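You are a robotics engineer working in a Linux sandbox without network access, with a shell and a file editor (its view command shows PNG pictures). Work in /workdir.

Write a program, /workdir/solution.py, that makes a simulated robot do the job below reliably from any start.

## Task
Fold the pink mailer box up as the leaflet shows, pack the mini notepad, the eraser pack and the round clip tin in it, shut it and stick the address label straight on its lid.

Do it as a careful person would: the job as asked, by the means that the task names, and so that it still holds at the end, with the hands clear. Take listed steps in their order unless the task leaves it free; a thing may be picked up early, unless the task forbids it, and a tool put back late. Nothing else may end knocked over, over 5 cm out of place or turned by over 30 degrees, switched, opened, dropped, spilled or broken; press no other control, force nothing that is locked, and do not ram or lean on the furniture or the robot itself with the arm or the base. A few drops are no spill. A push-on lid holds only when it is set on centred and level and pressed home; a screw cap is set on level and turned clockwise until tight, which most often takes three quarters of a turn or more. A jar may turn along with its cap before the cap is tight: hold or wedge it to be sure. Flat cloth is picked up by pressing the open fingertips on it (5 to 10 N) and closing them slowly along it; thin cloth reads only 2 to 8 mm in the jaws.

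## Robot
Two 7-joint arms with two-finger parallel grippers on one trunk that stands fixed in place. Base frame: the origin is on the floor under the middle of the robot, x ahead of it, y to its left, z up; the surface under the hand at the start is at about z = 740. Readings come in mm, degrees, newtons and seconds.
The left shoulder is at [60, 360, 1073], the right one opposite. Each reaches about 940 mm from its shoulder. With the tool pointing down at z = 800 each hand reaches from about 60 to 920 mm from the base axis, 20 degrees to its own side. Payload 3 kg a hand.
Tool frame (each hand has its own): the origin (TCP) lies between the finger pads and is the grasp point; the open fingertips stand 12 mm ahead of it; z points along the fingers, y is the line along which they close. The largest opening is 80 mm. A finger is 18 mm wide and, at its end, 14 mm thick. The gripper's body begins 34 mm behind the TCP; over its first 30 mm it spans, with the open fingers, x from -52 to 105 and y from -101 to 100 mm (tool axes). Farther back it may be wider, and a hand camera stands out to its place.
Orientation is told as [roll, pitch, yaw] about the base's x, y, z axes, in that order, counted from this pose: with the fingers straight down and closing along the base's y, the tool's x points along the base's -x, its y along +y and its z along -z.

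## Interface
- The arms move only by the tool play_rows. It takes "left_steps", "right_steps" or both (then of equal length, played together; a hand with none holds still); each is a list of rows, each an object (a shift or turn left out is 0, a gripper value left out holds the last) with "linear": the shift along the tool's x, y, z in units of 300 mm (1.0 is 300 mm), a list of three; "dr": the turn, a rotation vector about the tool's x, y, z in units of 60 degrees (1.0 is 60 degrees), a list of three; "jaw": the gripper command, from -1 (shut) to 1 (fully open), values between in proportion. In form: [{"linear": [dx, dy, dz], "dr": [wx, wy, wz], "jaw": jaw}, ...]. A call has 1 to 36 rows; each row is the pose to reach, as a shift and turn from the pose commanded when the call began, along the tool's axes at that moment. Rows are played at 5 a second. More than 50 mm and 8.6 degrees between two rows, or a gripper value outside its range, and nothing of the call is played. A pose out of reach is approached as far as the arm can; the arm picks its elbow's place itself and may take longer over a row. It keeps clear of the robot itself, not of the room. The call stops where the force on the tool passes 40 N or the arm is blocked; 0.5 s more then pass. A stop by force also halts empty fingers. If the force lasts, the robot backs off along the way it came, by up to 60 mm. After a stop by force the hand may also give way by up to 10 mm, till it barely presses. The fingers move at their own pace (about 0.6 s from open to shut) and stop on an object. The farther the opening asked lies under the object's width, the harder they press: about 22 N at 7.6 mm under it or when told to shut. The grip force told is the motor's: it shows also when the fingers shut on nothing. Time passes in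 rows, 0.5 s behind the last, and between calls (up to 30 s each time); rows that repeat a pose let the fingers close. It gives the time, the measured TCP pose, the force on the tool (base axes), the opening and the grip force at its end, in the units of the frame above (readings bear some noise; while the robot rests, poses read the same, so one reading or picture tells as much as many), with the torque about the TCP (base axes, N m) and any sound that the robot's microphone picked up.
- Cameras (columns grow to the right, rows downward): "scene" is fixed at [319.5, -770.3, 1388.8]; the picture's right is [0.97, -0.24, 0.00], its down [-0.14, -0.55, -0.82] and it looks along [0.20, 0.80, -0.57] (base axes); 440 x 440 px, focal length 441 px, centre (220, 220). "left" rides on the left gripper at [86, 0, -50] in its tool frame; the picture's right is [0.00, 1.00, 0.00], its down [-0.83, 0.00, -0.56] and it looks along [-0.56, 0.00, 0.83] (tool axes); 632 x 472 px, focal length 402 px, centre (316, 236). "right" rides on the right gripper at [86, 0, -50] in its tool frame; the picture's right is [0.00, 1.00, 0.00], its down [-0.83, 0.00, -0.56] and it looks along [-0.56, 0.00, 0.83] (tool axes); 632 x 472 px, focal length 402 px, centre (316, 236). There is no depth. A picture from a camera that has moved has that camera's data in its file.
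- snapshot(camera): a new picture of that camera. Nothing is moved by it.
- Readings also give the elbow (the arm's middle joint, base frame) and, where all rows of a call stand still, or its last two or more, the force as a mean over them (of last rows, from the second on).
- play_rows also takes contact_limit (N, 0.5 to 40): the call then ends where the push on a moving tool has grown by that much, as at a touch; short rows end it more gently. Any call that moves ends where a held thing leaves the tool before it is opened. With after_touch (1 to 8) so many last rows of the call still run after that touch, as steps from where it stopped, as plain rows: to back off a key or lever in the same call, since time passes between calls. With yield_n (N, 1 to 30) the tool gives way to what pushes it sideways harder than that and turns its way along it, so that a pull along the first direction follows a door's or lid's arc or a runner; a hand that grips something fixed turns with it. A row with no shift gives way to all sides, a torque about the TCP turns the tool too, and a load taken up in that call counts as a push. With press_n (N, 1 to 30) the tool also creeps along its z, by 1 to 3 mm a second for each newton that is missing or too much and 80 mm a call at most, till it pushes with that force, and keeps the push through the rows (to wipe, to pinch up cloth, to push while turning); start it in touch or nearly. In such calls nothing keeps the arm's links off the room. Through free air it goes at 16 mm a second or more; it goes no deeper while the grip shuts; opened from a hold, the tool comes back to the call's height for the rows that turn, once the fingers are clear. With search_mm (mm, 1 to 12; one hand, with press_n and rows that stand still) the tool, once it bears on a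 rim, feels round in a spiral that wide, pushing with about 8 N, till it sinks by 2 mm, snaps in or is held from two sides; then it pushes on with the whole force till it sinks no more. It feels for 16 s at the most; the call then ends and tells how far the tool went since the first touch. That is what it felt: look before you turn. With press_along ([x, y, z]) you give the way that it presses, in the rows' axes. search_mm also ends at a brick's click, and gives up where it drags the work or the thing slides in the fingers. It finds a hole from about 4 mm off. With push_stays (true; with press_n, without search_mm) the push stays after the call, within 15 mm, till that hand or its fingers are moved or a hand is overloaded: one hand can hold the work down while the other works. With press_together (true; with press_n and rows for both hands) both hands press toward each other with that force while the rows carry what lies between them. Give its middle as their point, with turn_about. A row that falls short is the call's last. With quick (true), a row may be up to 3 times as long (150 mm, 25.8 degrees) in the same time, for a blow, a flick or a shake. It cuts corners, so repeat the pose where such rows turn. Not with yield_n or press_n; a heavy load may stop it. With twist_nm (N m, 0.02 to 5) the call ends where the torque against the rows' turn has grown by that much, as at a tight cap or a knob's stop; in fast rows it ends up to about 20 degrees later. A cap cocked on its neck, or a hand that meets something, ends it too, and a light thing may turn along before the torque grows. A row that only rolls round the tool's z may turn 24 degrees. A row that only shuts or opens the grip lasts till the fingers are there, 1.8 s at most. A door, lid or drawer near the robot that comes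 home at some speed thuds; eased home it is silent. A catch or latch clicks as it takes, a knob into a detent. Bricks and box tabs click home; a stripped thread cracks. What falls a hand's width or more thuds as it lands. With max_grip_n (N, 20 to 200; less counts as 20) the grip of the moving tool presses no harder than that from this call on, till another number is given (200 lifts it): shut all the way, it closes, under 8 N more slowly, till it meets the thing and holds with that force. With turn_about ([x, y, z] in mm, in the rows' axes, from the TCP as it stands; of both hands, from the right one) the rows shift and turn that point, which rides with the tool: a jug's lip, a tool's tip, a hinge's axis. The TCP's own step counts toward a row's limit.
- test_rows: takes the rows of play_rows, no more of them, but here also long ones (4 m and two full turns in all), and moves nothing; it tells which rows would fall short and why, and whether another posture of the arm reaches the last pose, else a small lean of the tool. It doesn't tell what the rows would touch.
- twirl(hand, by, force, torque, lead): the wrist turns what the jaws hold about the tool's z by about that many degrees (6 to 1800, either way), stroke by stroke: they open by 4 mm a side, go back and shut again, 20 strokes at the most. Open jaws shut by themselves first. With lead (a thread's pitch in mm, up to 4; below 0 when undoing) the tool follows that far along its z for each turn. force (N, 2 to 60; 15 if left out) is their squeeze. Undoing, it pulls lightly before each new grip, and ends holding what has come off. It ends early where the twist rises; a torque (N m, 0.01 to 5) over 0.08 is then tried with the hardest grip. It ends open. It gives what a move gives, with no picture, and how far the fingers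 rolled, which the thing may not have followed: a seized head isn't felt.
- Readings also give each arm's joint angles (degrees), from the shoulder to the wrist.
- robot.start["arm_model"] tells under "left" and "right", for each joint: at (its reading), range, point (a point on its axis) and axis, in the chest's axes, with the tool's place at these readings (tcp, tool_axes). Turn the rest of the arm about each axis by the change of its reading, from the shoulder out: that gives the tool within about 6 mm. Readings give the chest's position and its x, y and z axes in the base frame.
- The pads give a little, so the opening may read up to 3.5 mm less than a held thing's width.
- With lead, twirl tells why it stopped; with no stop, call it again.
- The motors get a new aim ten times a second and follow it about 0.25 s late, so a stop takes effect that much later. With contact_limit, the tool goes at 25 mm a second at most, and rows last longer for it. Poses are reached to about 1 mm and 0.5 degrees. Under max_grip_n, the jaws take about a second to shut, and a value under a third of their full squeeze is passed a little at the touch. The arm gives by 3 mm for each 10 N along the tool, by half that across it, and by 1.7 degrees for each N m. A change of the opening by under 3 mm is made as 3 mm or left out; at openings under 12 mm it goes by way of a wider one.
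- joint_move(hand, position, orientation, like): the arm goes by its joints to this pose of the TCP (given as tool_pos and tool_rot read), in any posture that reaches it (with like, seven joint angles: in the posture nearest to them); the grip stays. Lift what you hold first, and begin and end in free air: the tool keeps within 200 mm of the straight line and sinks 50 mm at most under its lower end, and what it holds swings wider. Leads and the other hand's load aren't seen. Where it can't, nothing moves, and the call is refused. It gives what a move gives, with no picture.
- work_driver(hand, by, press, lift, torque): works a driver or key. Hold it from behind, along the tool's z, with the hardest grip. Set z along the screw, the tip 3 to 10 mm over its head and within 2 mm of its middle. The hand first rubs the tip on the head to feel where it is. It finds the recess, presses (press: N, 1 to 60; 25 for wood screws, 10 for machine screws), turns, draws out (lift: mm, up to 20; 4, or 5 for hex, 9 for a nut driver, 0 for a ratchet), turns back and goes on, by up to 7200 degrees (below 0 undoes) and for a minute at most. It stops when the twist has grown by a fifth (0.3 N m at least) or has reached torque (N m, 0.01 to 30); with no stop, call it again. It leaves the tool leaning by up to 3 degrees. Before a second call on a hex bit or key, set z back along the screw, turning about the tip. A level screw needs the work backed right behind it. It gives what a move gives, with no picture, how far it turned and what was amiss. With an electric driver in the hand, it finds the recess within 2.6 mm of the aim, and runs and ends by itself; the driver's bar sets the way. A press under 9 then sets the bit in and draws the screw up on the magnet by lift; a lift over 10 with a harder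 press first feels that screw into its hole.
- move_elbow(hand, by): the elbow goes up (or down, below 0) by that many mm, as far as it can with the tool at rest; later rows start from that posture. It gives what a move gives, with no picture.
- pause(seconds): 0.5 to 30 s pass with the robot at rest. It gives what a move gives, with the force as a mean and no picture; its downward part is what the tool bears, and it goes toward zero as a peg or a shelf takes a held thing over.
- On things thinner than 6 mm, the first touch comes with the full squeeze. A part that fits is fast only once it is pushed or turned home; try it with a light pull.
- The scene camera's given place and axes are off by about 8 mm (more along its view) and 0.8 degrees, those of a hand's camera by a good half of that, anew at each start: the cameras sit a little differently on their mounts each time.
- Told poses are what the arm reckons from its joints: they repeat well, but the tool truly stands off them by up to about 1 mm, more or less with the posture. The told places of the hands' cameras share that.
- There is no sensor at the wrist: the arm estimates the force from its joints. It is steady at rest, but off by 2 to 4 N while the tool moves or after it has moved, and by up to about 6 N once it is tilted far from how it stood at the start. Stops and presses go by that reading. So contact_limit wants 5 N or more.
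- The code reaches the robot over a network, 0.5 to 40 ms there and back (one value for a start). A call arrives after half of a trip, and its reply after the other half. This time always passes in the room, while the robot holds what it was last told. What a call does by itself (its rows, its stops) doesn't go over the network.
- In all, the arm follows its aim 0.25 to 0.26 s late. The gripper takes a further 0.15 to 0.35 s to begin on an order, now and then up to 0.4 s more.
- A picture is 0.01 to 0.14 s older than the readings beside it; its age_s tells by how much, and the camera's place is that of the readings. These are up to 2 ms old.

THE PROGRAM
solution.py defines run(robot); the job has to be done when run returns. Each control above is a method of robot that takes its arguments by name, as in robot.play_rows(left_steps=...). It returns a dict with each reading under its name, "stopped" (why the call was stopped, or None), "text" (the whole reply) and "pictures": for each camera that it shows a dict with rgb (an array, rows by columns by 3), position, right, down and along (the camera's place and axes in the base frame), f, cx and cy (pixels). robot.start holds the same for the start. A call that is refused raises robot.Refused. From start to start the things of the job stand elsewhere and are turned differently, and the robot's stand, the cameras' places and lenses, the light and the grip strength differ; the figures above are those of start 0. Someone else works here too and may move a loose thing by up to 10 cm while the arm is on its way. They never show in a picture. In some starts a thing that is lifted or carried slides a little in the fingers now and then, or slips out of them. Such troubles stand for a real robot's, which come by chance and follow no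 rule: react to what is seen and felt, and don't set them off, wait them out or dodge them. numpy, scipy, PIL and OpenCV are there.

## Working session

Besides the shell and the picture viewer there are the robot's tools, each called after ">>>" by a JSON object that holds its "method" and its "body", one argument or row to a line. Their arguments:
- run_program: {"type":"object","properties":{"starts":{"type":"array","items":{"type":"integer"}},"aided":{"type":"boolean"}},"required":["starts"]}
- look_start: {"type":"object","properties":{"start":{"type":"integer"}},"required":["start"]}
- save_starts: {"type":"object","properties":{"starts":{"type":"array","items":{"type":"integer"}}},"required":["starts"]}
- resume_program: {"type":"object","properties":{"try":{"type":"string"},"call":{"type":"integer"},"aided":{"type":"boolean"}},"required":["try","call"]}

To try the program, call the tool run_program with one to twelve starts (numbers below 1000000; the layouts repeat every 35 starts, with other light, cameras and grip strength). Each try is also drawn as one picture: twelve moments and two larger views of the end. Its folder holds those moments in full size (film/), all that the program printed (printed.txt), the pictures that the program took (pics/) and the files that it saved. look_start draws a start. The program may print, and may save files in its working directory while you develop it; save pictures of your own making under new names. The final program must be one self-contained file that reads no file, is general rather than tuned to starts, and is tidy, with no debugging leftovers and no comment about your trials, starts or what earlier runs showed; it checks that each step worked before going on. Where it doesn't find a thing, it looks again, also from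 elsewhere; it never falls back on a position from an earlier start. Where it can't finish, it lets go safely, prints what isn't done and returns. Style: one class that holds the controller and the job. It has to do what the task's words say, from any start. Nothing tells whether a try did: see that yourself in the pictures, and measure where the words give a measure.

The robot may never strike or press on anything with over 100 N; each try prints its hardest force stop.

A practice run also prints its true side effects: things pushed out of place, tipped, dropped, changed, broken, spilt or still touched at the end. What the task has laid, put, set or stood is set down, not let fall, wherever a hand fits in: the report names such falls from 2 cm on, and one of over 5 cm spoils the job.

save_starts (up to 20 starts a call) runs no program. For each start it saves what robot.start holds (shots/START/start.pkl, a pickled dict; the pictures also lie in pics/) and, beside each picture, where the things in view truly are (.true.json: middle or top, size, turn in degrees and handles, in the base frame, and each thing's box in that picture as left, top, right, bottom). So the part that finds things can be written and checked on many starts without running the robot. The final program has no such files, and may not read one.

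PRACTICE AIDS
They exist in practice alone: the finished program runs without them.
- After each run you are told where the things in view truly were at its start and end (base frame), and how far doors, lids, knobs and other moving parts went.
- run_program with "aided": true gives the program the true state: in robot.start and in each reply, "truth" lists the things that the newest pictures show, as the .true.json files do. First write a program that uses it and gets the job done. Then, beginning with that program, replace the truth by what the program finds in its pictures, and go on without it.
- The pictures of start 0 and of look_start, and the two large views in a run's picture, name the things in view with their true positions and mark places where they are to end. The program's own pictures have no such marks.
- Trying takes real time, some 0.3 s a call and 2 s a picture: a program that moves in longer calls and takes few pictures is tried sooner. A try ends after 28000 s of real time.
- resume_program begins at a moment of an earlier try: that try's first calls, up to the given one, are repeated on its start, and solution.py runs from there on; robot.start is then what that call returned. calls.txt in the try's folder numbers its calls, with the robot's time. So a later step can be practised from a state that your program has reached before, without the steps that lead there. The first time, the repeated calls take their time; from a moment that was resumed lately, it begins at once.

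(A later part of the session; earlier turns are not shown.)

```bash
cd /workdir && cmp solution.py bak/final_103.py && wc -l src/*.py solution.py && cat src/3plan.py
```

```text
   237 src/0head.py
   184 src/1motion.py
   300 src/2vision.py
   287 src/3plan.py
   558 src/4job.py
   171 src/5work.py
     4 src/9run.py
  1741 solution.py
  3482 total

    # ------------------------------------------------------------------ finding room on the table

    def crowding(self, poses, areas, gap):
        """By how much the tall things on the table come nearer than gap to areas of the box frame."""
        corners = np.array([rectangle(*area) for area in areas])
        points = np.concatenate([*corners, corners.mean(1), *(along_outline(area, 40.0)[0] for area in corners)])
        return lack(self.room(swept(poses, points)).min(-1), gap)

    @staticmethod
    def reach(side, points):
        return np.linalg.norm(points - SHOULDER * (1, side), axis=-1)

    @staticmethod
    def arm_gap(left, right):
        """How far, seen from above, the nearer of two hands at these points is from the other arm."""
        gaps = []
        for side, own, other in ((LEFT, left, right), (RIGHT, right, left)):
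            arm, offset = own - SHOULDER * (1, side), other - SHOULDER * (1, side)
            across = arm[..., 1] * offset[..., 0] - arm[..., 0] * offset[..., 1]
            gaps.append(side * across / np.linalg.norm(arm, axis=-1))
        return np.maximum(*gaps)

    def box_gap(self, points):
        """How far points lie from those parts of the box that stand up."""
        parts = {"front": [(-105, -50, -145, 145)],
                 "back": [(-50, 50, -100, 100), (50, np.clip(self.lid_end()[0] + 30, 85, 150), -145, 145)]}
        areas = [area for name in parts if self.folds[name] > 45 for area in parts[name]]
        return distance_to(areas or [(1e4,) * 4], within(self.box, points))

    def hand_gap(self, frames):
        """How far from the box a hand stays that reaches down to the table in each of these frames."""
        outline = np.concatenate([along_outline(rectangle(*area), 15.0)[0] for area in HAND_AREAS])
        return self.box_gap(swept(frames, outline)).min(-1)

    @staticmethod
    def forearm_gap(poses, points):
        """How far from the upright lid of a box at these poses the left forearm stays when it reaches to points."""
        inward = (SHOULDER - points) / np.linalg.norm(SHOULDER - points, axis=-1, keepdims=True)
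        return np.min([distance_to([(50, 80, -143, 143)], within(poses, points + length * inward))
                       for length in range(80, 261, 30)], 0)

    def can_take(self, name):
        behind_lid = self.folds["back"] > 45 and self.forearm_gap(self.box, self.things[name][:2]) < 35
        return not behind_lid and self.hand_gap(self.plan_grasp(name, 0, 0, 0)[0]) > 3

    def in_the_way(self, poses, areas):
        """How many things would have to be moved; one that lies too close to the box for that counts for many."""
        return sum((distance_to(areas, within(poses, thing[:2])) < 50) * (1 if self.can_take(name) else 15)
                   for name, thing in self.things.items())

    def stage_cost(self, stage, poses):
        """How badly each of these poses of the box suits a stage of the work."""
        needs = STAGES[stage]
        x, y, heading = poses[..., 0], poses[..., 1], wrap(poses[..., 2])

        def reach(side, *point):
            return self.reach(side, swept(poses, [point]))[..., 0]

        cost = 0.15 * np.hypot(x - 500, y) + abs(heading)
        cost += 30 * self.crowding(poses, needs["card"] + needs["hands"], 12)
        cost += 10 * lack(self.inland(swept(poses, needs["rests"])).min(-1), 15)
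        cost += 60 * self.in_the_way(poses, needs["card"] + needs["fingers"])
        for pose in self.awkward.get(stage, []):
            cost += 20 * lack(np.linalg.norm(wrap(poses - pose) * (2, 1, 3), axis=-1), 35)
        if stage == "front wall":
            overhang = -self.inland(swept(poses, [(-125.7, -30), (-125.7, 30)]))
            cost += (2 * abs(overhang - 38) + 20 * lack(12, abs(overhang - 38))).max(-1)
            cost += 20 * lack(15, abs(wrap(heading - self.edges[0][0]))) + 30 * lack(x, 390) + 3 * lack(580, x)
            return cost + 5 * (lack(abs(y - 4.5 * heading) + 0.45 * (x - 400), 45) + lack(120, abs(y - 3.5 * heading)))
        if stage == "back wall":
            cost += 10 * lack(795, reach(RIGHT, 324, -10))
            cost += 10 * lack(self.arm_gap(*np.moveaxis(swept(poses, [(-15, 30), (315, -10)]), -2, 0)), 145)
        if stage == "front crease":
            cost += 5 * lack(x, 490)
        if stage == "packing":
            for gap in [self.forearm_gap(poses, thing[:2]) for thing in self.things.values()]:
                cost += 3 * lack(gap, 70) + 30 * lack(gap, 42)
            cost += 10 * (lack(740, reach(LEFT, 0, 0)) + lack(595, x))
        if stage == "closing":
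            cost += 10 * lack(distance_to(needs["card"], within(poses, place(self.label, (-125, 0)))), 130)
            cost += 10 * lack(595, x)
        for side, name in HAND.items():
            cost += 3 * lack(reach(side, -100, 130 * side), 345 if stage == "back wall" else 385)
            if stage == name + " side":
                behind = max(175, self.lid_end()[0] + 45 if self.folds["back"] > 45 else 0)
                cost += 5 * lack(x - 2.7 * side * heading, 535)
                cost += 20 * (lack(810, reach(side, behind, 50 * side)) + lack(772, reach(side, 215, 195 * side)))
        return cost + 10 * lack(15, abs(heading))

    def corner_cost(self, poses, corner):
        """How awkward it is to have the left hand in this corner of the blank and the right one opposite."""
        left, right = np.moveaxis(swept(poses, [corner, np.negative(corner)]), -2, 0)
        cost = 1.5 * lack(self.arm_gap(left, right), 205)
        for side, point in ((LEFT, left), (RIGHT, right)):
            reach = self.reach(side, point)
            cost += 0.2 * lack(780, reach) + 2 * lack(812, reach) + lack(reach, 322) + lack(self.room(point), 85)
        return cost

    def travel_cost(self, stage, poses):
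        """What a millimetre of the way to a stage costs at each of these poses."""
        card = STAGES[stage]["card"]
        cost = self.crowding(poses, card, 15) + 2 * self.in_the_way(poses, card)
        cost += lack(self.inland(swept(poses, [(40, 0)]))[..., 0], 50)
        if stage == "front wall":
            cost += np.min([self.corner_cost(poses, (x, y)) for x in (-70, 70) for y in (-155, 155)], 0)
        return 0.15 * (1 + cost)

    def plan_route(self, stages):
        """For each of these stages the poses along which the box is slid to its place for that stage."""
        axes = [value + step * np.arange(min((low - value) // step, 0), max((high - value) // step, 0) + 1)
                for value, low, high, step in ((self.box[0], 370, 720, 10), (self.box[1], -220, 200, 12))]
        axes.append(self.box[2] + (np.arange(0, 360, 5) if abs(self.box[2]) > 50 else np.arange(-50, 51, 5)))
        poses = np.stack(np.meshgrid(*axes, indexing="ij"), -1)
        numbers = np.arange(poses[..., 0].size).reshape(poses.shape[:3])
        poses = poses.reshape(-1, 3)
        starts = np.tile(numbers.ravel(), 13)
        ends = np.concatenate([np.roll(numbers, np.subtract(shift, 1), (0, 1, 2)).ravel()
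                               for shift in list(np.ndindex(3, 3, 3))[:13]])
        gaps = poses[ends] - poses[starts]
        lengths = np.linalg.norm(np.c_[gaps[:, :2], 3 * wrap(gaps[:, 2])], axis=1)
        starts, ends, lengths = starts[lengths < 25], ends[lengths < 25], lengths[lengths < 25]

        source = len(poses)
        total = np.where(np.linalg.norm(poses - self.box, axis=1) < 1e-6, 1.0, 1e9)
        trace = []
        for stage in stages:
            travel = self.travel_cost(stage, poses)
            graph = sparse.csr_matrix((np.r_[lengths * (travel[starts] + travel[ends]) / 2, total],
                                       (np.r_[starts, np.full(source, source)], np.r_[ends, np.arange(source)])),
                                      shape=(source + 1, source + 1))
            moved, before = dijkstra(graph, directed=False, indices=source, return_predecessors=True)
            trace.append((before, moved[:-1] + 70 < total))
            total = np.minimum(total, moved[:-1] + 70) + self.stage_cost(stage, poses)
        route, way = {}, [total.argmin()]
        for stage, (before, moves) in zip(stages[::-1], trace[::-1]):
            way = way[:1]
            while moves[way[-1]] and before[way[0]] != source:
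                way.insert(0, before[way[0]])
            route[stage] = poses[way]
            route[stage][:, 2] = np.unwrap(wrap(poses[way, 2]), period=360)
        return route

    def blocks(self, route, points):
        """Whether things at these points would be in the way on a route."""
        return np.any([(distance_to(STAGES[stage]["card"], within(way, points[..., None, :])).min(-1) < 50)
                       | (distance_to(STAGES[stage]["fingers"] or FLAT, within(way[-1], points)) < 50)
                       for stage, way in route.items()], 0)

    def must_go(self, name, stage, way):
        """Whether a thing lies where the box would run into it on a way, or where it hinders the stage."""
        point = self.things[name][:2]
        gaps = distance_to(STAGES[stage]["card"], within(way, point))
        return gaps.min() < min(50, gaps[0] - 3) or self.blocks({stage: way[-1:]}, point)

    def free_spot(self, name, route):
        """A place near a thing where it is out of the way and can be picked up again, if there is one."""
        spots = np.mgrid[300:860:10, -100:500:10].reshape(2, -1).T.astype(float)
        cost = 0.1 * np.linalg.norm(spots - self.things[name][:2], axis=1) + lack(spots[:, 1], 200)
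        inland, room, reach = self.inland(spots), self.room(spots), self.reach(LEFT, spots)
        cost += 5 * (lack(inland, 50) + lack(room, 120) + lack(750, reach))
        cost += 300 * (lack(inland, 38) + lack(room, 100) + lack(775, reach) + lack(reach, 335))
        cost += 300 * lack(self.box_gap(spots), 120) + 2 * lack(self.forearm_gap(route["packing"][-1], spots), 70)
        if self.folds["back"] > 45:
            cost += 300 * lack(self.forearm_gap(self.box, spots), 35)
        if self.folds["front"] > 45:
            cost += 300 * lack(within(self.box, spots)[:, 1], 60)
        for other, thing in self.things.items():
            gap = np.linalg.norm(spots - thing[:2], axis=1)
            cost += (5 * lack(gap, 110) + 300 * lack(gap, 85)) * (other != name)
        for shift in rectangle(-12, 12, -12, 12):
            for later, (stage, way) in enumerate(reversed(route.items())):
                cost += (100.0 if later else 1000.0) * self.blocks({stage: way}, spots + shift)
        return spots[cost.argmin()] if cost.min() < 4000 else None

    def go_to_stage(self, stage):
        """Sets aside what is in the way and slides the box to where this stage can be done."""
        for _ in range(12):
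            self.track_things()
            route = self.plan_route(list(STAGES)[list(STAGES).index(stage):])
            way = route[stage]
            for name in [name for name in self.things if self.must_go(name, stage, way)]:
                spot = self.free_spot(name, route) if self.can_take(name) else None
                if spot is not None:
                    self.set_aside(name, spot)
            if len(way) == 1:
                return
            self.let_go()
            self.elbows_up()
            if self.folds["front"] < 45:
                self.slide_blank(way)
            else:
                self.slide_box(way)
            self.measure()
            if np.linalg.norm(wrap(self.box - way[-1]) * (1, 0.5, 1.5)) < 7:
                return
        raise Stuck("the box does not come to its place")

    def slide(self, holds, way):
        """Moves the hands, which keep their poses in the box frame, so that the box follows a way."""
        way = np.linspace(way[:-1], way[1:], 2, endpoint=False, axis=1).reshape(-1, 3).tolist() + [way[-1]]
        way = ndimage.uniform_filter1d(np.pad(way, ((2, 2), (0, 0)), "edge"), 5, axis=0)
        self.follow({side: [self.in_base(side, pose, frame) for frame in way] for side, pose in holds.items()}, hold=1)
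        self.box = way[-1]

    def plan_cage(self, way):
        """The corner of the blank for the left hand, each hand's attitude, and how much of the way that allows."""
        def merit(cost):
            count = np.argmax(np.r_[cost, np.inf] > max(10, cost[:2].max() + 3))
            return cost[:count].max() + 10 * lack(10, cost[:count].max()) - 3 * count, count

        choices = []
        for x, y in rectangle(-1, 1, -1, 1):
            cost, yaws = self.corner_cost(way, (70 * x, 155 * y)) + 5 * (x * y * (way[-1, 2] - way[0, 2]) < -10), {}
            for side in HAND:
                options = []
                for yaw in range(-360, 361, 45):
                    hands = np.c_[swept(way, [(72 * x * side, 160 * y * side)])[:, 0], way[:, 2] + side * yaw]
                    own = side * hands[:, 2]
                    extra = self.crowding(hands, HAND_AREAS, 20) \
                        + lack(own, -160) + lack(80, own) + 0.01 * abs(own + 30) \
                        + 20 * self.failed_cages.count((x, y, side, yaw))
                    options.append((merit(extra)[0] + yaw % 90 / 2, yaw, extra))
                _, yaws[side], extra = min(options, key=lambda option: option[0])
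                cost = cost + extra
            choices.append((merit(cost), x, y, yaws))
        (_, count), x, y, yaws = min(choices, key=lambda choice: choice[0])
        hands = {}
        for side in HAND:
            arms = within(way[:count], SHOULDER * (1, side)) * (1, side) - (72 * x * side, 160 * y)
            arm = max(arms, key=np.linalg.norm)
            hands[side] = yaws[side], *(arm * lack(775 / np.linalg.norm(arm), 1) / 4)
        return x, y, hands, count

    def slide_blank(self, way):
        """Cages the flat blank with the fingers in two opposite corners, and slides it as far as they can."""
        x, y, hands, count = self.plan_cage(way)

        def corners(gap, heights):
            poses = {}
            for (side, hand), height in zip(hands.items(), np.broadcast_to(heights, 2)):
                size = abs(rz(hand[0])[:2, :2]) @ (9, 16) + gap
                poses[side] = np.array((x * side * (58 + size[0]), y * (143.2 + size[1]), height, *hand))
            return poses

        def visit(gap, heights, **options):
            self.move({side: [pose] for side, pose in corners(gap, heights).items()}, jaw=4, **options)

        def skimming(side, pose):
            over_table = self.inland(self.in_base(side, pose, self.box)[:2]) > 25
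            return self.touch_table(side, pose) + 1.0 if over_table else 1.6

        self.box = way[0]
        self.failed_cages += [(x, y, side, hand[0]) for side, hand in hands.items()]
        visit(5, 140, hold=1)
        self.fit([self.snap(side) for side in HAND])
        if np.linalg.norm((self.box - way[0]) * (1, 1, 3)) < 12:
            visit(5, 12, step=30)
            for leg in np.array_split(way[1:count], (count + 4) // 6):
                heights = [skimming(side, pose) for side, pose in corners(4, 0).items()]
                visit(4, heights)
                visit(0.5, heights, step=2)
                self.slide(corners(0.5, heights), np.r_[[self.box], leg])
                visit(4, heights, step=2)
            visit(4, 12, step=6)
            visit(4, 140)
        self.failed_cages.clear()
        self.box[2] = wrap(self.box[2])

    def slide_box(self, way):
        """Takes the box by its upright front wall and slides it."""
        side = LEFT if way[:, 1].mean() < 0 else RIGHT
        angle = self.folds["front"] + 2

        def wall(height, opening):
            x, z = (-56.5, 1.5) + height * unit(180 - angle)
            return x, 35, z, -90, angle - 90, 0, opening

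        self.park(-side)
        self.go(side, (-110, 130, 190, -90, angle - 90, 0, 44), wall(110, 44))
        self.go(side, wall(46, 44), step=20)
        self.go(side, wall(46, 0), hold=5)
        if self.sense(side, "width") > 0.8:
            self.slide({side: wall(46, 0)}, way)
        self.go(side, wall(46, 16), hold=4)
        self.go(side, wall(80, 16), step=12)
        self.go(side, wall(110, 44), (-110, 130, 190, -90, angle - 90, 0, 44))
```

```bash
cd /workdir && cat src/5work.py
```

```text
    # ------------------------------------------------------------------ looking and checking

    def survey(self):
        """Finds the blank, the three things, the label and the free part of the table."""
        pictures = {name: [] for name in HAND.values()}
        for shift in (0, -90, 90):
            for pose in SURVEY:
                self.move({side: [np.add(pose, np.eye(len(pose))[1] * shift * side)] for side in HAND},
                          frame=BASE, step=45, swing=8, hold=1)
                for name in pictures:
                    pictures[name].append(self.picture(name))
            for name in pictures:
                self.learn_cast(name, pictures[name])
            views = [self.view(picture, name) for name in pictures for picture in pictures[name]]
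            self.box = np.array([560.0, -30.0, 0.0])
            self.search_box(views, np.arange(-260, 261, 20), np.arange(0, 360, 10))
            self.search_box(views, np.arange(-18, 19, 6), np.arange(-9, 10, 3))
            found = self.fit_box(views, {}, calibrate=True) > 0.7
            self.things = {name: self.find_thing(name, views) for name in THINGS}
            self.label = self.find_label(views)
            if found and all(pose is not None for pose in [self.label, *self.things.values()]):
                self.map_table(views)
                return
        raise Unfinished("not everything for the job is to be seen")

    def fit(self, views, moved=None):
        """Brings the box's model up to date, and returns the share of its outline that the views bear out.

        moved: for creases that have been worked on, the most that they can be bent."""
        moved = moved or {}
        loose = {name: 4 for name, angle in self.folds.items()
                 if angle or self.folds.get(PANELS[name][0]) or name in moved}
        start, results = (self.box, dict(self.folds)), []
        for reach in (0, 40, 140):
            self.box = start[0]
            self.folds.update(start[1])
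            if reach:
                self.search_box(views, np.linspace(-reach, reach, 15), np.linspace(-reach, reach, 15) * 0.35)
                self.search_box(views, np.arange(-12, 13, 4), np.arange(-6, 7, 2))
            for step in (6.0, 3.0):
                for name, most in moved.items():
                    angles = np.arange(most, -30 if "ear" in name else -6, -step)
                    self.scan_crease(views, name, angles[abs(angles - self.folds[name]) < (200 if step > 3 else 40)])
                share = self.fit_box(views, loose)
            results.append((share, self.box, dict(self.folds)))
            if share > (0.7 if reach else 0.85):
                break
        share, self.box, folds = max(results, key=lambda result: result[0])
        self.folds.update(folds)
        return share

    def measure(self, expected=None):
        """Looks at the box with the free hands, from other places too if need be.

        expected: for creases that have been worked on, their likely and their largest angle."""
        expected = expected or {}
        self.folds.update({name: float(angle) for name, (angle, _) in expected.items()})
        start, self.views = (self.box, dict(self.folds)), []
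        for shift, enough in (((0, 0, 0), 0.72), ((30, 40, 70), 0.62), ((-70, 80, 70), 0.5)):
            sides = [side for side in HAND if side != self.holder]
            self.move({side: [np.add(LOOK, (*shift, 0, 0, 0, 0))] for side in sides}, frame=self.outlook(), hold=1)
            self.views += [self.snap(side) for side in sides]
            if self.fit(self.views, {name: most for name, (_, most) in expected.items()}) > enough:
                return
            self.box = start[0]
            self.folds.update(start[1])
        raise Unfinished("the box is not to be seen in the shape that it should have")

    def track_things(self):
        """Notes where the latest pictures show the loose things, as someone or the box may have moved them."""
        for name, pose in self.things.items():
            found = self.find_thing(name, self.views)
            if found is not None:
                shift, on_card = np.linalg.norm((found - pose)[:2]), distance_to(FLAT, within(self.box, found[:2])) < 10
                if 10 < shift < (300 if on_card else 130):
                    self.things[name] = found

    def is_packed(self, name):
        floor = place(self.box, np.mgrid[-50:51:4, -82:83:4].reshape(2, -1).T)
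        seen = self.votes(self.views, [name], np.insert(floor, 2, TABLE + 19, 1)) > 0.5
        return 16 * seen.sum() > 0.2 * np.prod(THINGS[name])

    def is_labelled(self):
        lid = np.insert(place(self.box, np.mgrid[-54:55:2, -82:83:2].reshape(2, -1).T), 2, TABLE + 71, 1)
        paper = self.votes(self.views, ["grey"], lid) > self.votes(self.views, ["card"], lid) + 0.5
        return 4 * paper.sum() > 0.6 * 64 * 80

    def back_off(self):
        """Opens the fingers if they are round something, and takes the hands away, whichever can go first."""
        self.holder = None
        with contextlib.suppress(Stuck, self.robot.Refused):
            self.put_back()
        for side in HAND:
            self.aim[side] = self.measured(side, self.aim[side][3])
        waiting = list(HAND)
        for (height, elbow), side in itertools.product(((275, 0), (275, 150), (100, 0)), HAND):
            if side in waiting:
                with contextlib.suppress(Stuck, self.robot.Refused):
                    if elbow:
                        self.reading = self.robot.move_elbow(hand=HAND[side], by=elbow)
                    width = self.sense(side, "width")
                    if width > 6 or width > 1.5 and self.sense(side, "grasp_force") > 5:
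                        self.go(side, self.here(side), jaw=80 if width < 30 else min(width + 20, 80), hold=3)
                    self.rise(side, height)
                    self.park(side)
                    waiting.remove(side)

    def recover(self, creases):
        """Takes the hands away after trouble, and sees how the box and these of its creases stand now."""
        for _ in range(3):
            self.back_off()
            try:
                return self.measure({name: (self.folds[name], 95) for name in creases})
            except (Stuck, self.robot.Refused) as trouble:
                print(f"look at the box: {trouble}")
        raise Unfinished("the hands do not come clear")

    def achieve(self, what, action, done, stage=None, creases=()):
        """Does a step, and does it again while it has not worked, with the box elsewhere if its place is at fault."""
        for attempt in range(5):
            try:
                if stage and stage != self.stage:
                    self.go_to_stage(stage)
                    self.stage = stage
                action()
            except (Stuck, self.robot.Refused) as trouble:
                print(f"{what}: {trouble}")
                self.recover(creases)
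                if attempt or "reach" in str(trouble):
                    self.awkward.setdefault(stage, []).append(self.box)
                    self.stage = None
            if done():
                return
        raise Unfinished(f"five tries to {what} have failed")

    def steps(self):
        """The job's steps in their order: what, how, the check, the stage it is part of and the creases it moves."""
        def bending(what, action, stage, least, *creases):
            return what, action, lambda: min(self.folds[name] for name in creases) > least, stage, creases

        yield bending("raise the front wall", self.fold_front_wall, "front wall", 12, "front")
        yield bending("fold the front wall", self.fold_front_wall, "front wall", 50, "front")
        yield bending("raise the lid", self.raise_lid, "back wall", 8, "back")
        yield bending("fold the back wall", self.fold_back_wall, "back wall", 78, "back")
        yield bending("crease the front wall", self.crease_front_wall, "front crease", 78, "front")
        for side in (RIGHT, LEFT):
            name = HAND[side]
            for end in EAR_PATHS:
                ear = f"{name} {end} ear"
                yield bending(f"fold the {ear}", lambda: self.fold_ear(side, end), f"{name} side", 60, ear)
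            self.clicks = 0
            yield (f"fold the {name} wall", lambda: self.fold_side_wall(side), lambda: self.clicks, f"{name} side",
                   [f"{name} {part}" for part in ("wall", "ridge", "inner wall")])
        for name in PACKING:
            yield f"pack the {name}", lambda: self.pack(name), lambda: self.is_packed(name), "packing"
            self.things.pop(name, None)
        yield "make room for closing", self.elbows_up, lambda: self.stage == "closing", "closing"
        yield bending("fold the lid's flaps", self.fold_lid_flaps, None, 55, "left wing", "right wing", "tuck")
        yield bending("shut the lid", self.shut_lid, None, 80, "lid")
        yield "stick the label on", self.stick_label, self.is_labelled

    def work(self):
        step, steps = ("find the things on the table",), self.steps()
        try:
            self.survey()
            for step in steps:
                self.achieve(*step)
        except (Unfinished, Stuck, self.robot.Refused) as trouble:
            self.back_off()
            print(f"Giving up, as {trouble}. Not done: {', '.join(what for what, *_ in [step, *steps])}.")
```

```bash
cd /workdir && cat src/0head.py src/1motion.py
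```

```text
"""Folds a mailer box from its flat blank, packs three things in it, shuts it and labels it.

Lengths are in mm, angles in degrees, forces in N.

Box frame: origin on the table under the middle of the box's floor, x towards the lid, y to the left.
Hand pose: (x, y, z, yaw, lean_x, lean_y, opening); x, y, z is the point between the fingertips, and the
lean tells by how much and which way the wrist stands off the vertical above that point.
A side is +1 (left) or -1 (right). Hand poses are written for the left hand and mirrored for the right one.
"""
import contextlib
import itertools
import re

import cv2
import numpy as np
from scipy import ndimage, sparse
from scipy.sparse.csgraph import dijkstra
from scipy.spatial.transform import Rotation

TABLE = 740.0
BASE = (0.0, 0.0, 0.0)
SHOULDER = np.array([60.0, 360.0])
LEFT, RIGHT = 1, -1
HAND = {LEFT: "left", RIGHT: "right"}
FINGERS_DOWN = np.diag([-1.0, 1.0, -1.0])
ELBOW_OUT, ELBOW_UP, ELBOW_IN = -45, 0, 65
LOOK = (-25, 185, 275, -60, -5, 9, 80)
SURVEY = ((470, 250, 350, 0, 22, 0, 80), (600, 200, 260, -90), (600, 230, 270), (600, 180, 270, 90, 0, 25),
          (560, 200, 320, 0, 25))

# Colours as (log red/green, log blue/green), relative to the table's wood.
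COLOURS = {"wood": (0.0, 0.0), "card": (0.13, 0.40), "grey": (-0.19, 0.35), "violet": (0.05, 0.85),
           "notepad": (0.0, -0.55), "eraser pack": (-0.62, 0.11), "tin": (-0.58, 0.60)}
THINGS = {"notepad": (72.0, 50.0), "eraser pack": (62.0, 42.0), "tin": (49.0, 49.0)}

# A hand with its camera, seen from above, as rectangles (x0, x1, y0, y1).
HAND_AREAS = [(-31, 31, -102, 102), (-110, 54, -25, 25)]

# What each stage needs, as rectangles and points of the box frame. card: where the box lies;
# fingers: where fingers come down to the table; hands: where the hands pass low; rests: what must lie on the table.
FLAT = [(-126, 235, -143, 143), (-58, 58, -239, 239), (235, 298, -78, 78)]
STAGES = {
    "front wall": {"card": FLAT + [(-90, 90, -175, 175)], "fingers": [], "hands": [(-220, -60, -90, 90)],
                   "rests": [(-50, -30), (-50, 30)]},
    "back wall": {"card": FLAT, "fingers": [(297, 335, -65, 45)], "hands": [(290, 365, -125, 105)],
                  "rests": [(-20, -15), (-40, 204)]},
    "front crease": {"card": [(-126, 80, -143, 143), (-58, 58, -239, 239)], "fingers": [],
                     "hands": [(-190, 20, -200, 80), (-110, 110, 160, 290)], "rests": [(-20, -15), (-40, 204)]},
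    "right side": {"card": [(-80, 80, -143, 143), (-58, 58, -239, 239)], "fingers": [(-25, 5, -345, -236)],
                   "hands": [(-45, 25, -395, -330), (-122, 50, -335, -300), (-138, 140, -303, -220),
                             (100, 210, -285, -250), (-213, -120, -225, -140), (100, 250, -255, -45)],
                   "rests": [(-20, -250), (-20, 150)]},
    "left side": {"card": [(-80, 80, -100, 143), (-58, 58, 0, 239)], "fingers": [(-25, 5, 236, 345)],
                  "hands": [(-125, 50, -220, 395), (30, 250, 45, 280)], "rests": [(-20, 255), (-25, -93)]},
    "packing": {"card": [(-60, 60, -95, 95)], "fingers": [(-140, 145, -180, 180), (-35, 145, -225, 225)],
                "hands": [(-122, 60, -145, 300)], "rests": [(-45, 93), (-45, -93)]},
    "closing": {"card": [(-60, 60, -95, 95)], "fingers": [(-100, -60, -60, 60)],
                "hands": [(-122, 215, -235, 235)], "rests": [(-45, 93), (-45, -93)]}}

# How an ear is pushed round, by its angle: the hand's yaw and lean, the point pushed (up the wall, out along
# the ear) and the angle of the wall that carries the ear.
EAR_PATHS = {
    "front": np.array([(-40, 0, -18, 3, 30, 44, 90), (0, 0, -18, 3, 30, 44, 90), (25, 0, -18, 6, 30, 45, 90),
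                       (50, 0, -16, 10, 30, 45, 90), (75, 0, -10, 12, 30, 45, 90), (100, 0, -4, 12, 30, 44, 90),
                       (125, 0, 2, 12, 30, 42, 86), (160, 0, 12, 10, 30, 37, 78)]),
    "back": np.array([(-36, -127, 23, 29, 38, 42, 87), (-10, -111, 9, 35, 38, 42, 88), (10, -93, -2, 39, 38, 42, 90),
                      (30, -69, -12, 36, 37, 43, 90), (45, -47, -17, 34, 37, 43, 90), (60, -25, -23, 27, 37, 42, 90),
                      (75, -6, -24, 17, 39, 42, 90), (90, 10, -25, 13, 41, 42, 90), (110, 11, -18, 5, 44, 43, 87),
                      (130, 3, -21, 2, 42, 39, 82), (160, -8, -30, 2, 40, 38, 76)])}

# Where each thing goes in the box (x, y), and how it is held: turn against its long side, offset and lean of the hand.
PACKING = {"notepad": (0, 33, 0, 0, 0), "eraser pack": (26, -28, 90, 14, 8), "tin": (-22, -30, 0, 0, 0)}


def shortfall(text):
    """The most millimetres or degrees by which a reply says that a row falls short."""
    return max(map(float, sum(re.findall(r"short by ([\d.]+) mm and ([\d.]+)", text), ())), default=0)


class Stuck(Exception):
    """A move did not go as planned."""


class Unfinished(Exception):
    """A step of the job could not be done."""


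def sin(angle):
    return np.sin(np.radians(angle))


def cos(angle):
    return np.cos(np.radians(angle))


def wrap(angle, period=360.0):
    return (angle + period / 2) % period - period / 2


def unit(angle):
    return np.stack([cos(angle), sin(angle)], -1)


def turn(axis, angle):
    """Rotation matrix about a unit axis."""
    k = np.array([[0, -axis[2], axis[1]], [axis[2], 0, -axis[0]], [-axis[1], axis[0], 0]], float)
    return np.eye(3) + sin(angle) * k + (1 - cos(angle)) * k @ k


def rz(angle):
    return turn((0, 0, 1), angle)


def rotation(vector):
    angle = np.linalg.norm(vector)
    return turn(np.asarray(vector) / angle, angle) if angle > 1e-9 else np.eye(3)


def place(pose, points):
    """Points of a frame lying at (x, y, heading) on the table, in the base frame."""
    return np.asarray(points, float) @ rz(pose[2])[:2, :2].T + pose[:2]


def swept(poses, points):
    """As place, for an array of poses."""
    ahead = unit(poses[..., 2])
    frames = np.stack([ahead, ahead[..., ::-1] * (-1, 1), poses[..., :2]], -2)
    return np.insert(np.asarray(points, np.float32), 2, 1, 1) @ frames.astype(np.float32)


def within(poses, points):
    """Points of the base frame as seen from frames at these poses."""
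    offset, ahead = points - poses[..., :2], unit(poses[..., 2])
    return np.stack([(offset * ahead).sum(-1), (offset * ahead[..., ::-1] * (-1, 1)).sum(-1)], -1)


def distance_to(areas, points):
    """How far points lie from the nearest of some rectangles."""
    return np.min([np.linalg.norm(points - np.clip(points, (x0, y0), (x1, y1)), axis=-1)
                   for x0, x1, y0, y1 in areas], 0)


def lack(value, least):
    return np.maximum(least - value, 0)


def tool_axes(yaw, lean_x, lean_y):
    return rotation((-lean_y, lean_x, 0)) @ rz(yaw) @ FINGERS_DOWN


def attitude(axes, near):
    """Yaw (the one nearest to a given yaw) and lean of a tool with these axes."""
    lean = -axes[:2, 2] / max(np.linalg.norm(axes[:2, 2]), 1e-9) * np.degrees(np.arccos(np.clip(-axes[2, 2], -1, 1)))
    level = rotation((lean[1], -lean[0], 0)) @ axes @ FINGERS_DOWN
    return near + wrap(np.degrees(np.arctan2(level[1, 0], level[0, 0])) - near), *lean


def touching(point, corner, *hand):
    """The hand pose, with this yaw and lean, that puts a point of the fingertips (tool x, y) at a point."""
    return np.r_[point - tool_axes(*hand)[:, :2] @ corner, hand]


def rectangle(x0, x1, y0, y1):
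    return [(x0, y0), (x1, y0), (x1, y1), (x0, y1)]


def mirrored(half):
    return half + [(x, -y) for x, y in half[::-1]]


def along_outline(corners, step):
    """Evenly spread points on a closed outline, and the direction of the outline at each."""
    corners = np.asarray(corners, float)
    points, directions = [], []
    for a, b in zip(corners, np.roll(corners, -1, 0)):
        length = np.linalg.norm(b - a)
        count = max(int(round(length / step)), 1)
        points += [a + (b - a) * (k + 0.5) / count for k in range(count)]
        directions += [(b - a) / length] * count
    return np.array(points), np.array(directions)


def blank_panels():
    """name: (parent, point on the crease, direction away from the parent, outline in the flat blank)."""
    panels = {
        "floor": (None, None, None, rectangle(-56.4, 56.4, -93.2, 93.2)),
        "front": ("floor", (-56.5, 0), (-1, 0), mirrored([(-56.5, 90), (-125.7, 90), (-125.7, 11), (-119, 7.7),
                                                          (-115.4, 3)])),
        "back": ("floor", (56.4, 0), (1, 0), rectangle(56.4, 125.4, -90, 90)),
        "lid": ("back", (125.4, 0), (1, 0), rectangle(125.4, 234.9, -83, 83)),
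        "tuck": ("lid", (234.9, 0), (1, 0), mirrored([(234.9, 78), (279, 78), (291, 72), (297.6, 59)]))}
    ear = np.array([(59.5, 90), (123.7, 90), (121.7, 118), (107.5, 142.7), (63, 142.7), (59.5, 139)])
    wing = [(127, 83), (228.5, 83), (207.5, 142.3), (174, 142.3), (158, 131), (144.7, 118.7), (135, 106), (129, 93)]
    inner = [(-54, 169.1), (54, 169.1), (51, 236), (41, 236), (38.5, 239), (20.5, 239), (18, 236),
             (-18, 236), (-20.5, 239), (-38.5, 239), (-41, 236), (-51, 236)]
    for side, name in HAND.items():
        for part, parent, crease, outline in (
                ("back ear", "back", 90, ear), ("front ear", "front", 90, ear * (-1, 1)),
                ("wall", "floor", 93.2, rectangle(-58, 58, 93.2, 162.3)),
                ("ridge", name + " wall", 162.3, rectangle(-55, 55, 162.3, 169.1)),
                ("inner wall", name + " ridge", 169.1, inner),
                ("wing", "lid", 83, wing)):
            panels[f"{name} {part}"] = (parent, (0, side * crease), (0, side), np.array(outline) * (1, side))
    return {name: (*panel[:3], np.array(panel[3], float)) for name, panel in panels.items()}


PANELS = blank_panels()
OUTLINES = [along_outline(panel[3], 6.0) for panel in PANELS.values()]
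BOUNDS = np.array([(panel[3].min(0) + 2, panel[3].max(0) - 2) for panel in PANELS.values()])


class MailerJob:
    """The controller of both arms, what the cameras tell about the table, and the steps of the job."""

    def __init__(self, robot):
        self.robot = robot
        self.reading = robot.start
        self.arm_model = robot.start["arm_model"]
        self.aim = {}
        self.holder = None
        self.trail = []
        self.clicks = 0
        self.box = np.zeros(3)
        self.folds = dict.fromkeys(list(PANELS)[1:], 0.0)
        self.camera_error = {name: np.zeros(6) for name in HAND.values()}
        self.wood = {}
        self.views = []
        self.things = {}
        self.label = None
        self.edges = None
        self.clutter = None
        self.stage = None
        self.awkward = {}
        self.failed_cages = []
        for side in HAND:
            self.aim[side] = self.measured(side, 0)


    # ------------------------------------------------------------------ moving the arms

    def sense(self, side, what):
        return np.array(self.reading[f"{HAND[side]}_{what}"], float)

    def measured(self, side, near):
        """The hand's pose in the base frame, as the arm reports it."""
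        axes = Rotation.from_euler("xyz", self.sense(side, "tool_rot"), degrees=True).as_matrix() @ FINGERS_DOWN
        return np.r_[self.sense(side, "tool_pos") + 12 * axes[:, 2], attitude(axes, near)]

    def here(self, side, frame=None):
        """The hand's pose as hand poses are written, in the box frame unless another is given."""
        frame = self.box if frame is None else np.array(frame)
        pose = self.measured(side, self.aim[side][3])
        pose = np.r_[within(frame, pose[:2]), pose[2] - TABLE, pose[3] - frame[2], within(frame * (0, 0, 1), pose[4:])]
        return pose * (1, side, 1, side, 1, side)

    @staticmethod
    def in_base(side, pose, frame):
        x, y, z, yaw, lean_x, lean_y, opening = np.r_[pose, (0, 0, 0, np.nan)[len(pose) - 3:]]
        return np.r_[place(frame, (x, side * y)), TABLE + z, frame[2] + side * yaw,
                     place((0, 0, frame[2]), (lean_x, side * lean_y)), opening]

    def go(self, side, *poses, **options):
        self.move({side: poses}, **options)

    def move(self, paths, frame=None, jaw=None, push=None, **options):
        """Takes each hand through its poses. push: the way in which a call with press_n presses."""
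        frame = self.box if frame is None else frame
        paths = {side: np.array([self.in_base(side, pose, frame) for pose in poses]) for side, poses in paths.items()}
        for side, path in paths.items():
            if jaw is not None:
                path[:, 6] = jaw
            if push is not None:
                direction = rz(frame[2]) @ np.multiply(push, (1, side, 1))
                options["press_along"] = (direction @ tool_axes(*self.aim[side][3:])).tolist()
        self.follow(paths, **options)

    def interpolate(self, side, path, step, swing):
        """The poses that lead through those of a path in steps of at most step mm and swing degrees."""
        poses = []
        for start, end in zip([self.aim[side], *path], path):
            start = np.r_[start[:6], end[6]]
            angle = abs(end[3] - start[3]) + np.linalg.norm(end[4:6] - start[4:6])
            count = max((np.linalg.norm(end[:3] - start[:3]) + 0.21 * angle) / step, angle / swing, 1)
            poses += list(np.linspace(start, end, int(np.ceil(count)) + 1)[1:])
        return poses

    def can_reach(self, side, *legs):
        """Whether a hand could go through the poses of these legs, each of which is a frame and poses in it."""
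        path = [self.in_base(side, pose, frame) for frame, poses in legs for pose in poses]
        rows = [self.row(side, pose) for pose in self.interpolate(side, path, 70, 15)[:36]]
        reply = self.robot.test_rows(**{HAND[side] + "_steps": rows})
        return shortfall(reply["text"]) < 3

    def follow(self, paths, step=40.0, swing=7.0, hold=0, carrying=False, jolts=1, **options):
        """Plays poses of the base frame.

        A slow or pressing move is meant to be in touch, and goes on after so many jolts that stop it."""
        if self.holder in paths:
            self.holder = None
        rows = {side: self.interpolate(side, path, step, swing) for side, path in paths.items()}
        count = max(map(len, rows.values())) + hold
        rows = {side: part + part[-1:] * (count - len(part)) for side, part in rows.items()}
        for first in range(0, count, 36):
            last = min(first + 36, count) - 1
            self.reading = self.robot.play_rows(**options, **{
                HAND[side] + "_steps": [self.row(side, pose) for pose in rows[side][first:last + 1]] for side in rows})
            text, stopped = self.reading["text"], self.reading["stopped"] or ""
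            self.clicks += text.count("click")
            ended = re.search(r"row (\d+)", stopped) or re.search(r"out of reach.*?row (\d+)", text)
            last = min(first + int(ended.group(1)) - 1, last) if ended else last
            for side in rows:
                end = rows[side][last][:6]
                now = self.measured(side, (self.aim[side][3] + end[3]) / 2)
                astray = np.linalg.norm((now - end)[:3]) > 2 and np.linalg.norm(self.sense(side, "wrist_force")) < 5
                lost = stopped or ended or "press_n" in options
                self.aim[side] = now if lost or astray or end[2] > TABLE + 135 else end
            if "contact_limit" in options and "force" in stopped:
                break
            jolt = "passed its limit" in stopped and jolts > 0 and (step <= 6 or "press_n" in options)
            slid = "held thing left" in stopped and not carrying
            if stopped and not jolt and not slid or shortfall(text) > 8:
                raise Stuck(stopped or "a pose is out of reach")
            if stopped or ended and last + 1 < count:
                rest = {side: rows[side][min(last + (not jolt), count - 1):] for side in rows}
                step = step if jolt else min(step + 10, 45)
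                self.follow(rest, step, swing, hold * jolt, carrying, jolts - jolt, **options)
                break

    def row(self, side, pose):
        start, end = tool_axes(*self.aim[side][3:]), tool_axes(*pose[3:6])
        shift = pose[:3] - self.aim[side][:3] - 12 * (end - start)[:, 2]
        row = {"linear": (shift @ start / 300).tolist(),
               "dr": (Rotation.from_matrix(start.T @ end).as_rotvec(degrees=True) / 60).tolist()}
        return row if np.isnan(pose[6]) else {**row, "jaw": float(np.clip(pose[6] / 40 - 1, -1, 1))}

    def rise(self, side, height):
        pose = self.here(side)
        offset = self.in_base(side, pose, self.box)[:2] - SHOULDER * (1, side)
        spot = SHOULDER * (1, side) + offset * np.clip(1, *np.divide((335, 740), np.linalg.norm(offset)))
        if pose[2] < height - 5:
            self.go(side, (*within(self.box, spot) * (1, side), height, *pose[3:]))

    def park(self, side):
        """Takes a raised hand out to its own side, where it leaves room for the other arm."""
        self.go(side, (560, max(330, side * self.box[1] + 290), 275, -45, 0, 0), frame=BASE, hold=1)

    def hold_down(self, side, pose, force=25):
        """Comes down on the box at a pose and leaves the hand pressing there."""
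        self.go(side, (*pose[:2], pose[2] + 10, *pose[3:]), step=25)
        self.go(side, pose, step=5)
        self.go(side, pose, hold=6, press_n=force, push_stays=True, push=(0, 0, -1))
        self.holder = side

    def let_go(self, *shifts):
        """Lifts the holding hand off the box by these shifts, and then clear of it."""
        side, self.holder = self.holder, None
        if side:
            pose = self.here(side)
            self.go(side, *[pose + np.r_[shift, 0, 0, 0] for shift in shifts or [(-3, 0, 100)]])

    def arm_shape(self, side, joints):
        """TCP, tool axes and swivel (the elbow's angle inward from straight up) at these joint angles."""
        model = self.arm_model[HAND[side]]
        matrix, shift, points = np.eye(3), np.zeros(3), []
        for zero, point, axis, angle in zip(model["at"], np.array(model["point"]), np.array(model["axis"]), joints):
            points.append(matrix @ point + shift)
            matrix = matrix @ rotation(axis * (angle - zero))
            shift = points[-1] - matrix @ point
        line, elbow = points[5] - points[1], points[3] - points[1]
        inward = np.cross(line, (0, 0, 1))
        up = np.cross(inward, line) / np.linalg.norm(line)
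        swivel = np.degrees(np.arctan2(side * elbow @ inward, elbow @ up))
        return matrix @ model["tcp"] + shift, matrix @ np.array(model["tool_axes"]).T, swivel

    def swivel(self, side):
        return self.arm_shape(side, self.sense(side, "joint angles"))[2]

    def set_swivel(self, side, swivel=ELBOW_UP):
        """Swings the elbow round to this angle. It is taken over the top only far out, where the joints allow that."""
        start, twist = self.swivel(side), abs(self.sense(side, "joint angles")[2])
        if abs(start - swivel) < 12 and (swivel or twist < 15):
            return
        if start * np.sign(swivel) > 20 or not swivel and twist < 50:
            self.go(side, LOOK, frame=self.outlook(), hold=1)
        else:
            self.rise(side, 230)
            self.go(side, (660, max(400, side * self.box[1] + 330), 230), frame=BASE, hold=1)
        joints = self.sense(side, "joint angles")
        tcp, axes, start = self.arm_shape(side, joints)
        pose = {"position": self.sense(side, "tool_pos").tolist(), "orientation": self.sense(side, "tool_rot").tolist()}

        def misfit(joints, angle):
            now = self.arm_shape(side, joints)
            return np.r_[(now[0] - tcp) / 5, Rotation.from_matrix(now[1] @ axes.T).as_rotvec(degrees=True),
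                         now[2] - angle if angle else joints[2]]

        for angle in np.linspace(start, swivel, int(abs(swivel - start) / 25) + 2)[1:]:
            for _ in range(10):
                error = misfit(joints, angle)
                slopes = np.array([misfit(joints + step, angle) - error for step in np.eye(7) * 0.01]).T * 100
                change = np.linalg.solve(slopes.T @ slopes + 1e-3 * np.eye(7), -slopes.T @ error)
                joints = joints + change * min(1, 20 / max(abs(change).max(), 1e-6))
            if joints[1] < 0 and abs(joints[0]) > 100:
                joints[:3] = wrap(joints[:3] * (1, -1, 1) + (180, 0, 180))
            try:
                self.reading = self.robot.joint_move(hand=HAND[side], like=joints.tolist(), **pose)
            except self.robot.Refused:
                break
        self.aim[side] = self.measured(side, 0)
        self.go(side, LOOK, frame=self.outlook())

    def elbows_up(self):
        for side in sorted(HAND, key=self.swivel, reverse=True):
            if side != self.holder:
                self.set_swivel(side)

    def outlook(self):
        """The frame in which the hands take up their places for looking at the box."""
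        x, y = self.box[:2] if abs(self.box[2]) < 35 else place(self.box, (60, 0))
        return max(x, 450), np.clip(y, -60, 60), np.clip(self.box[2], -15, 15) * (abs(self.box[2]) < 35)
```

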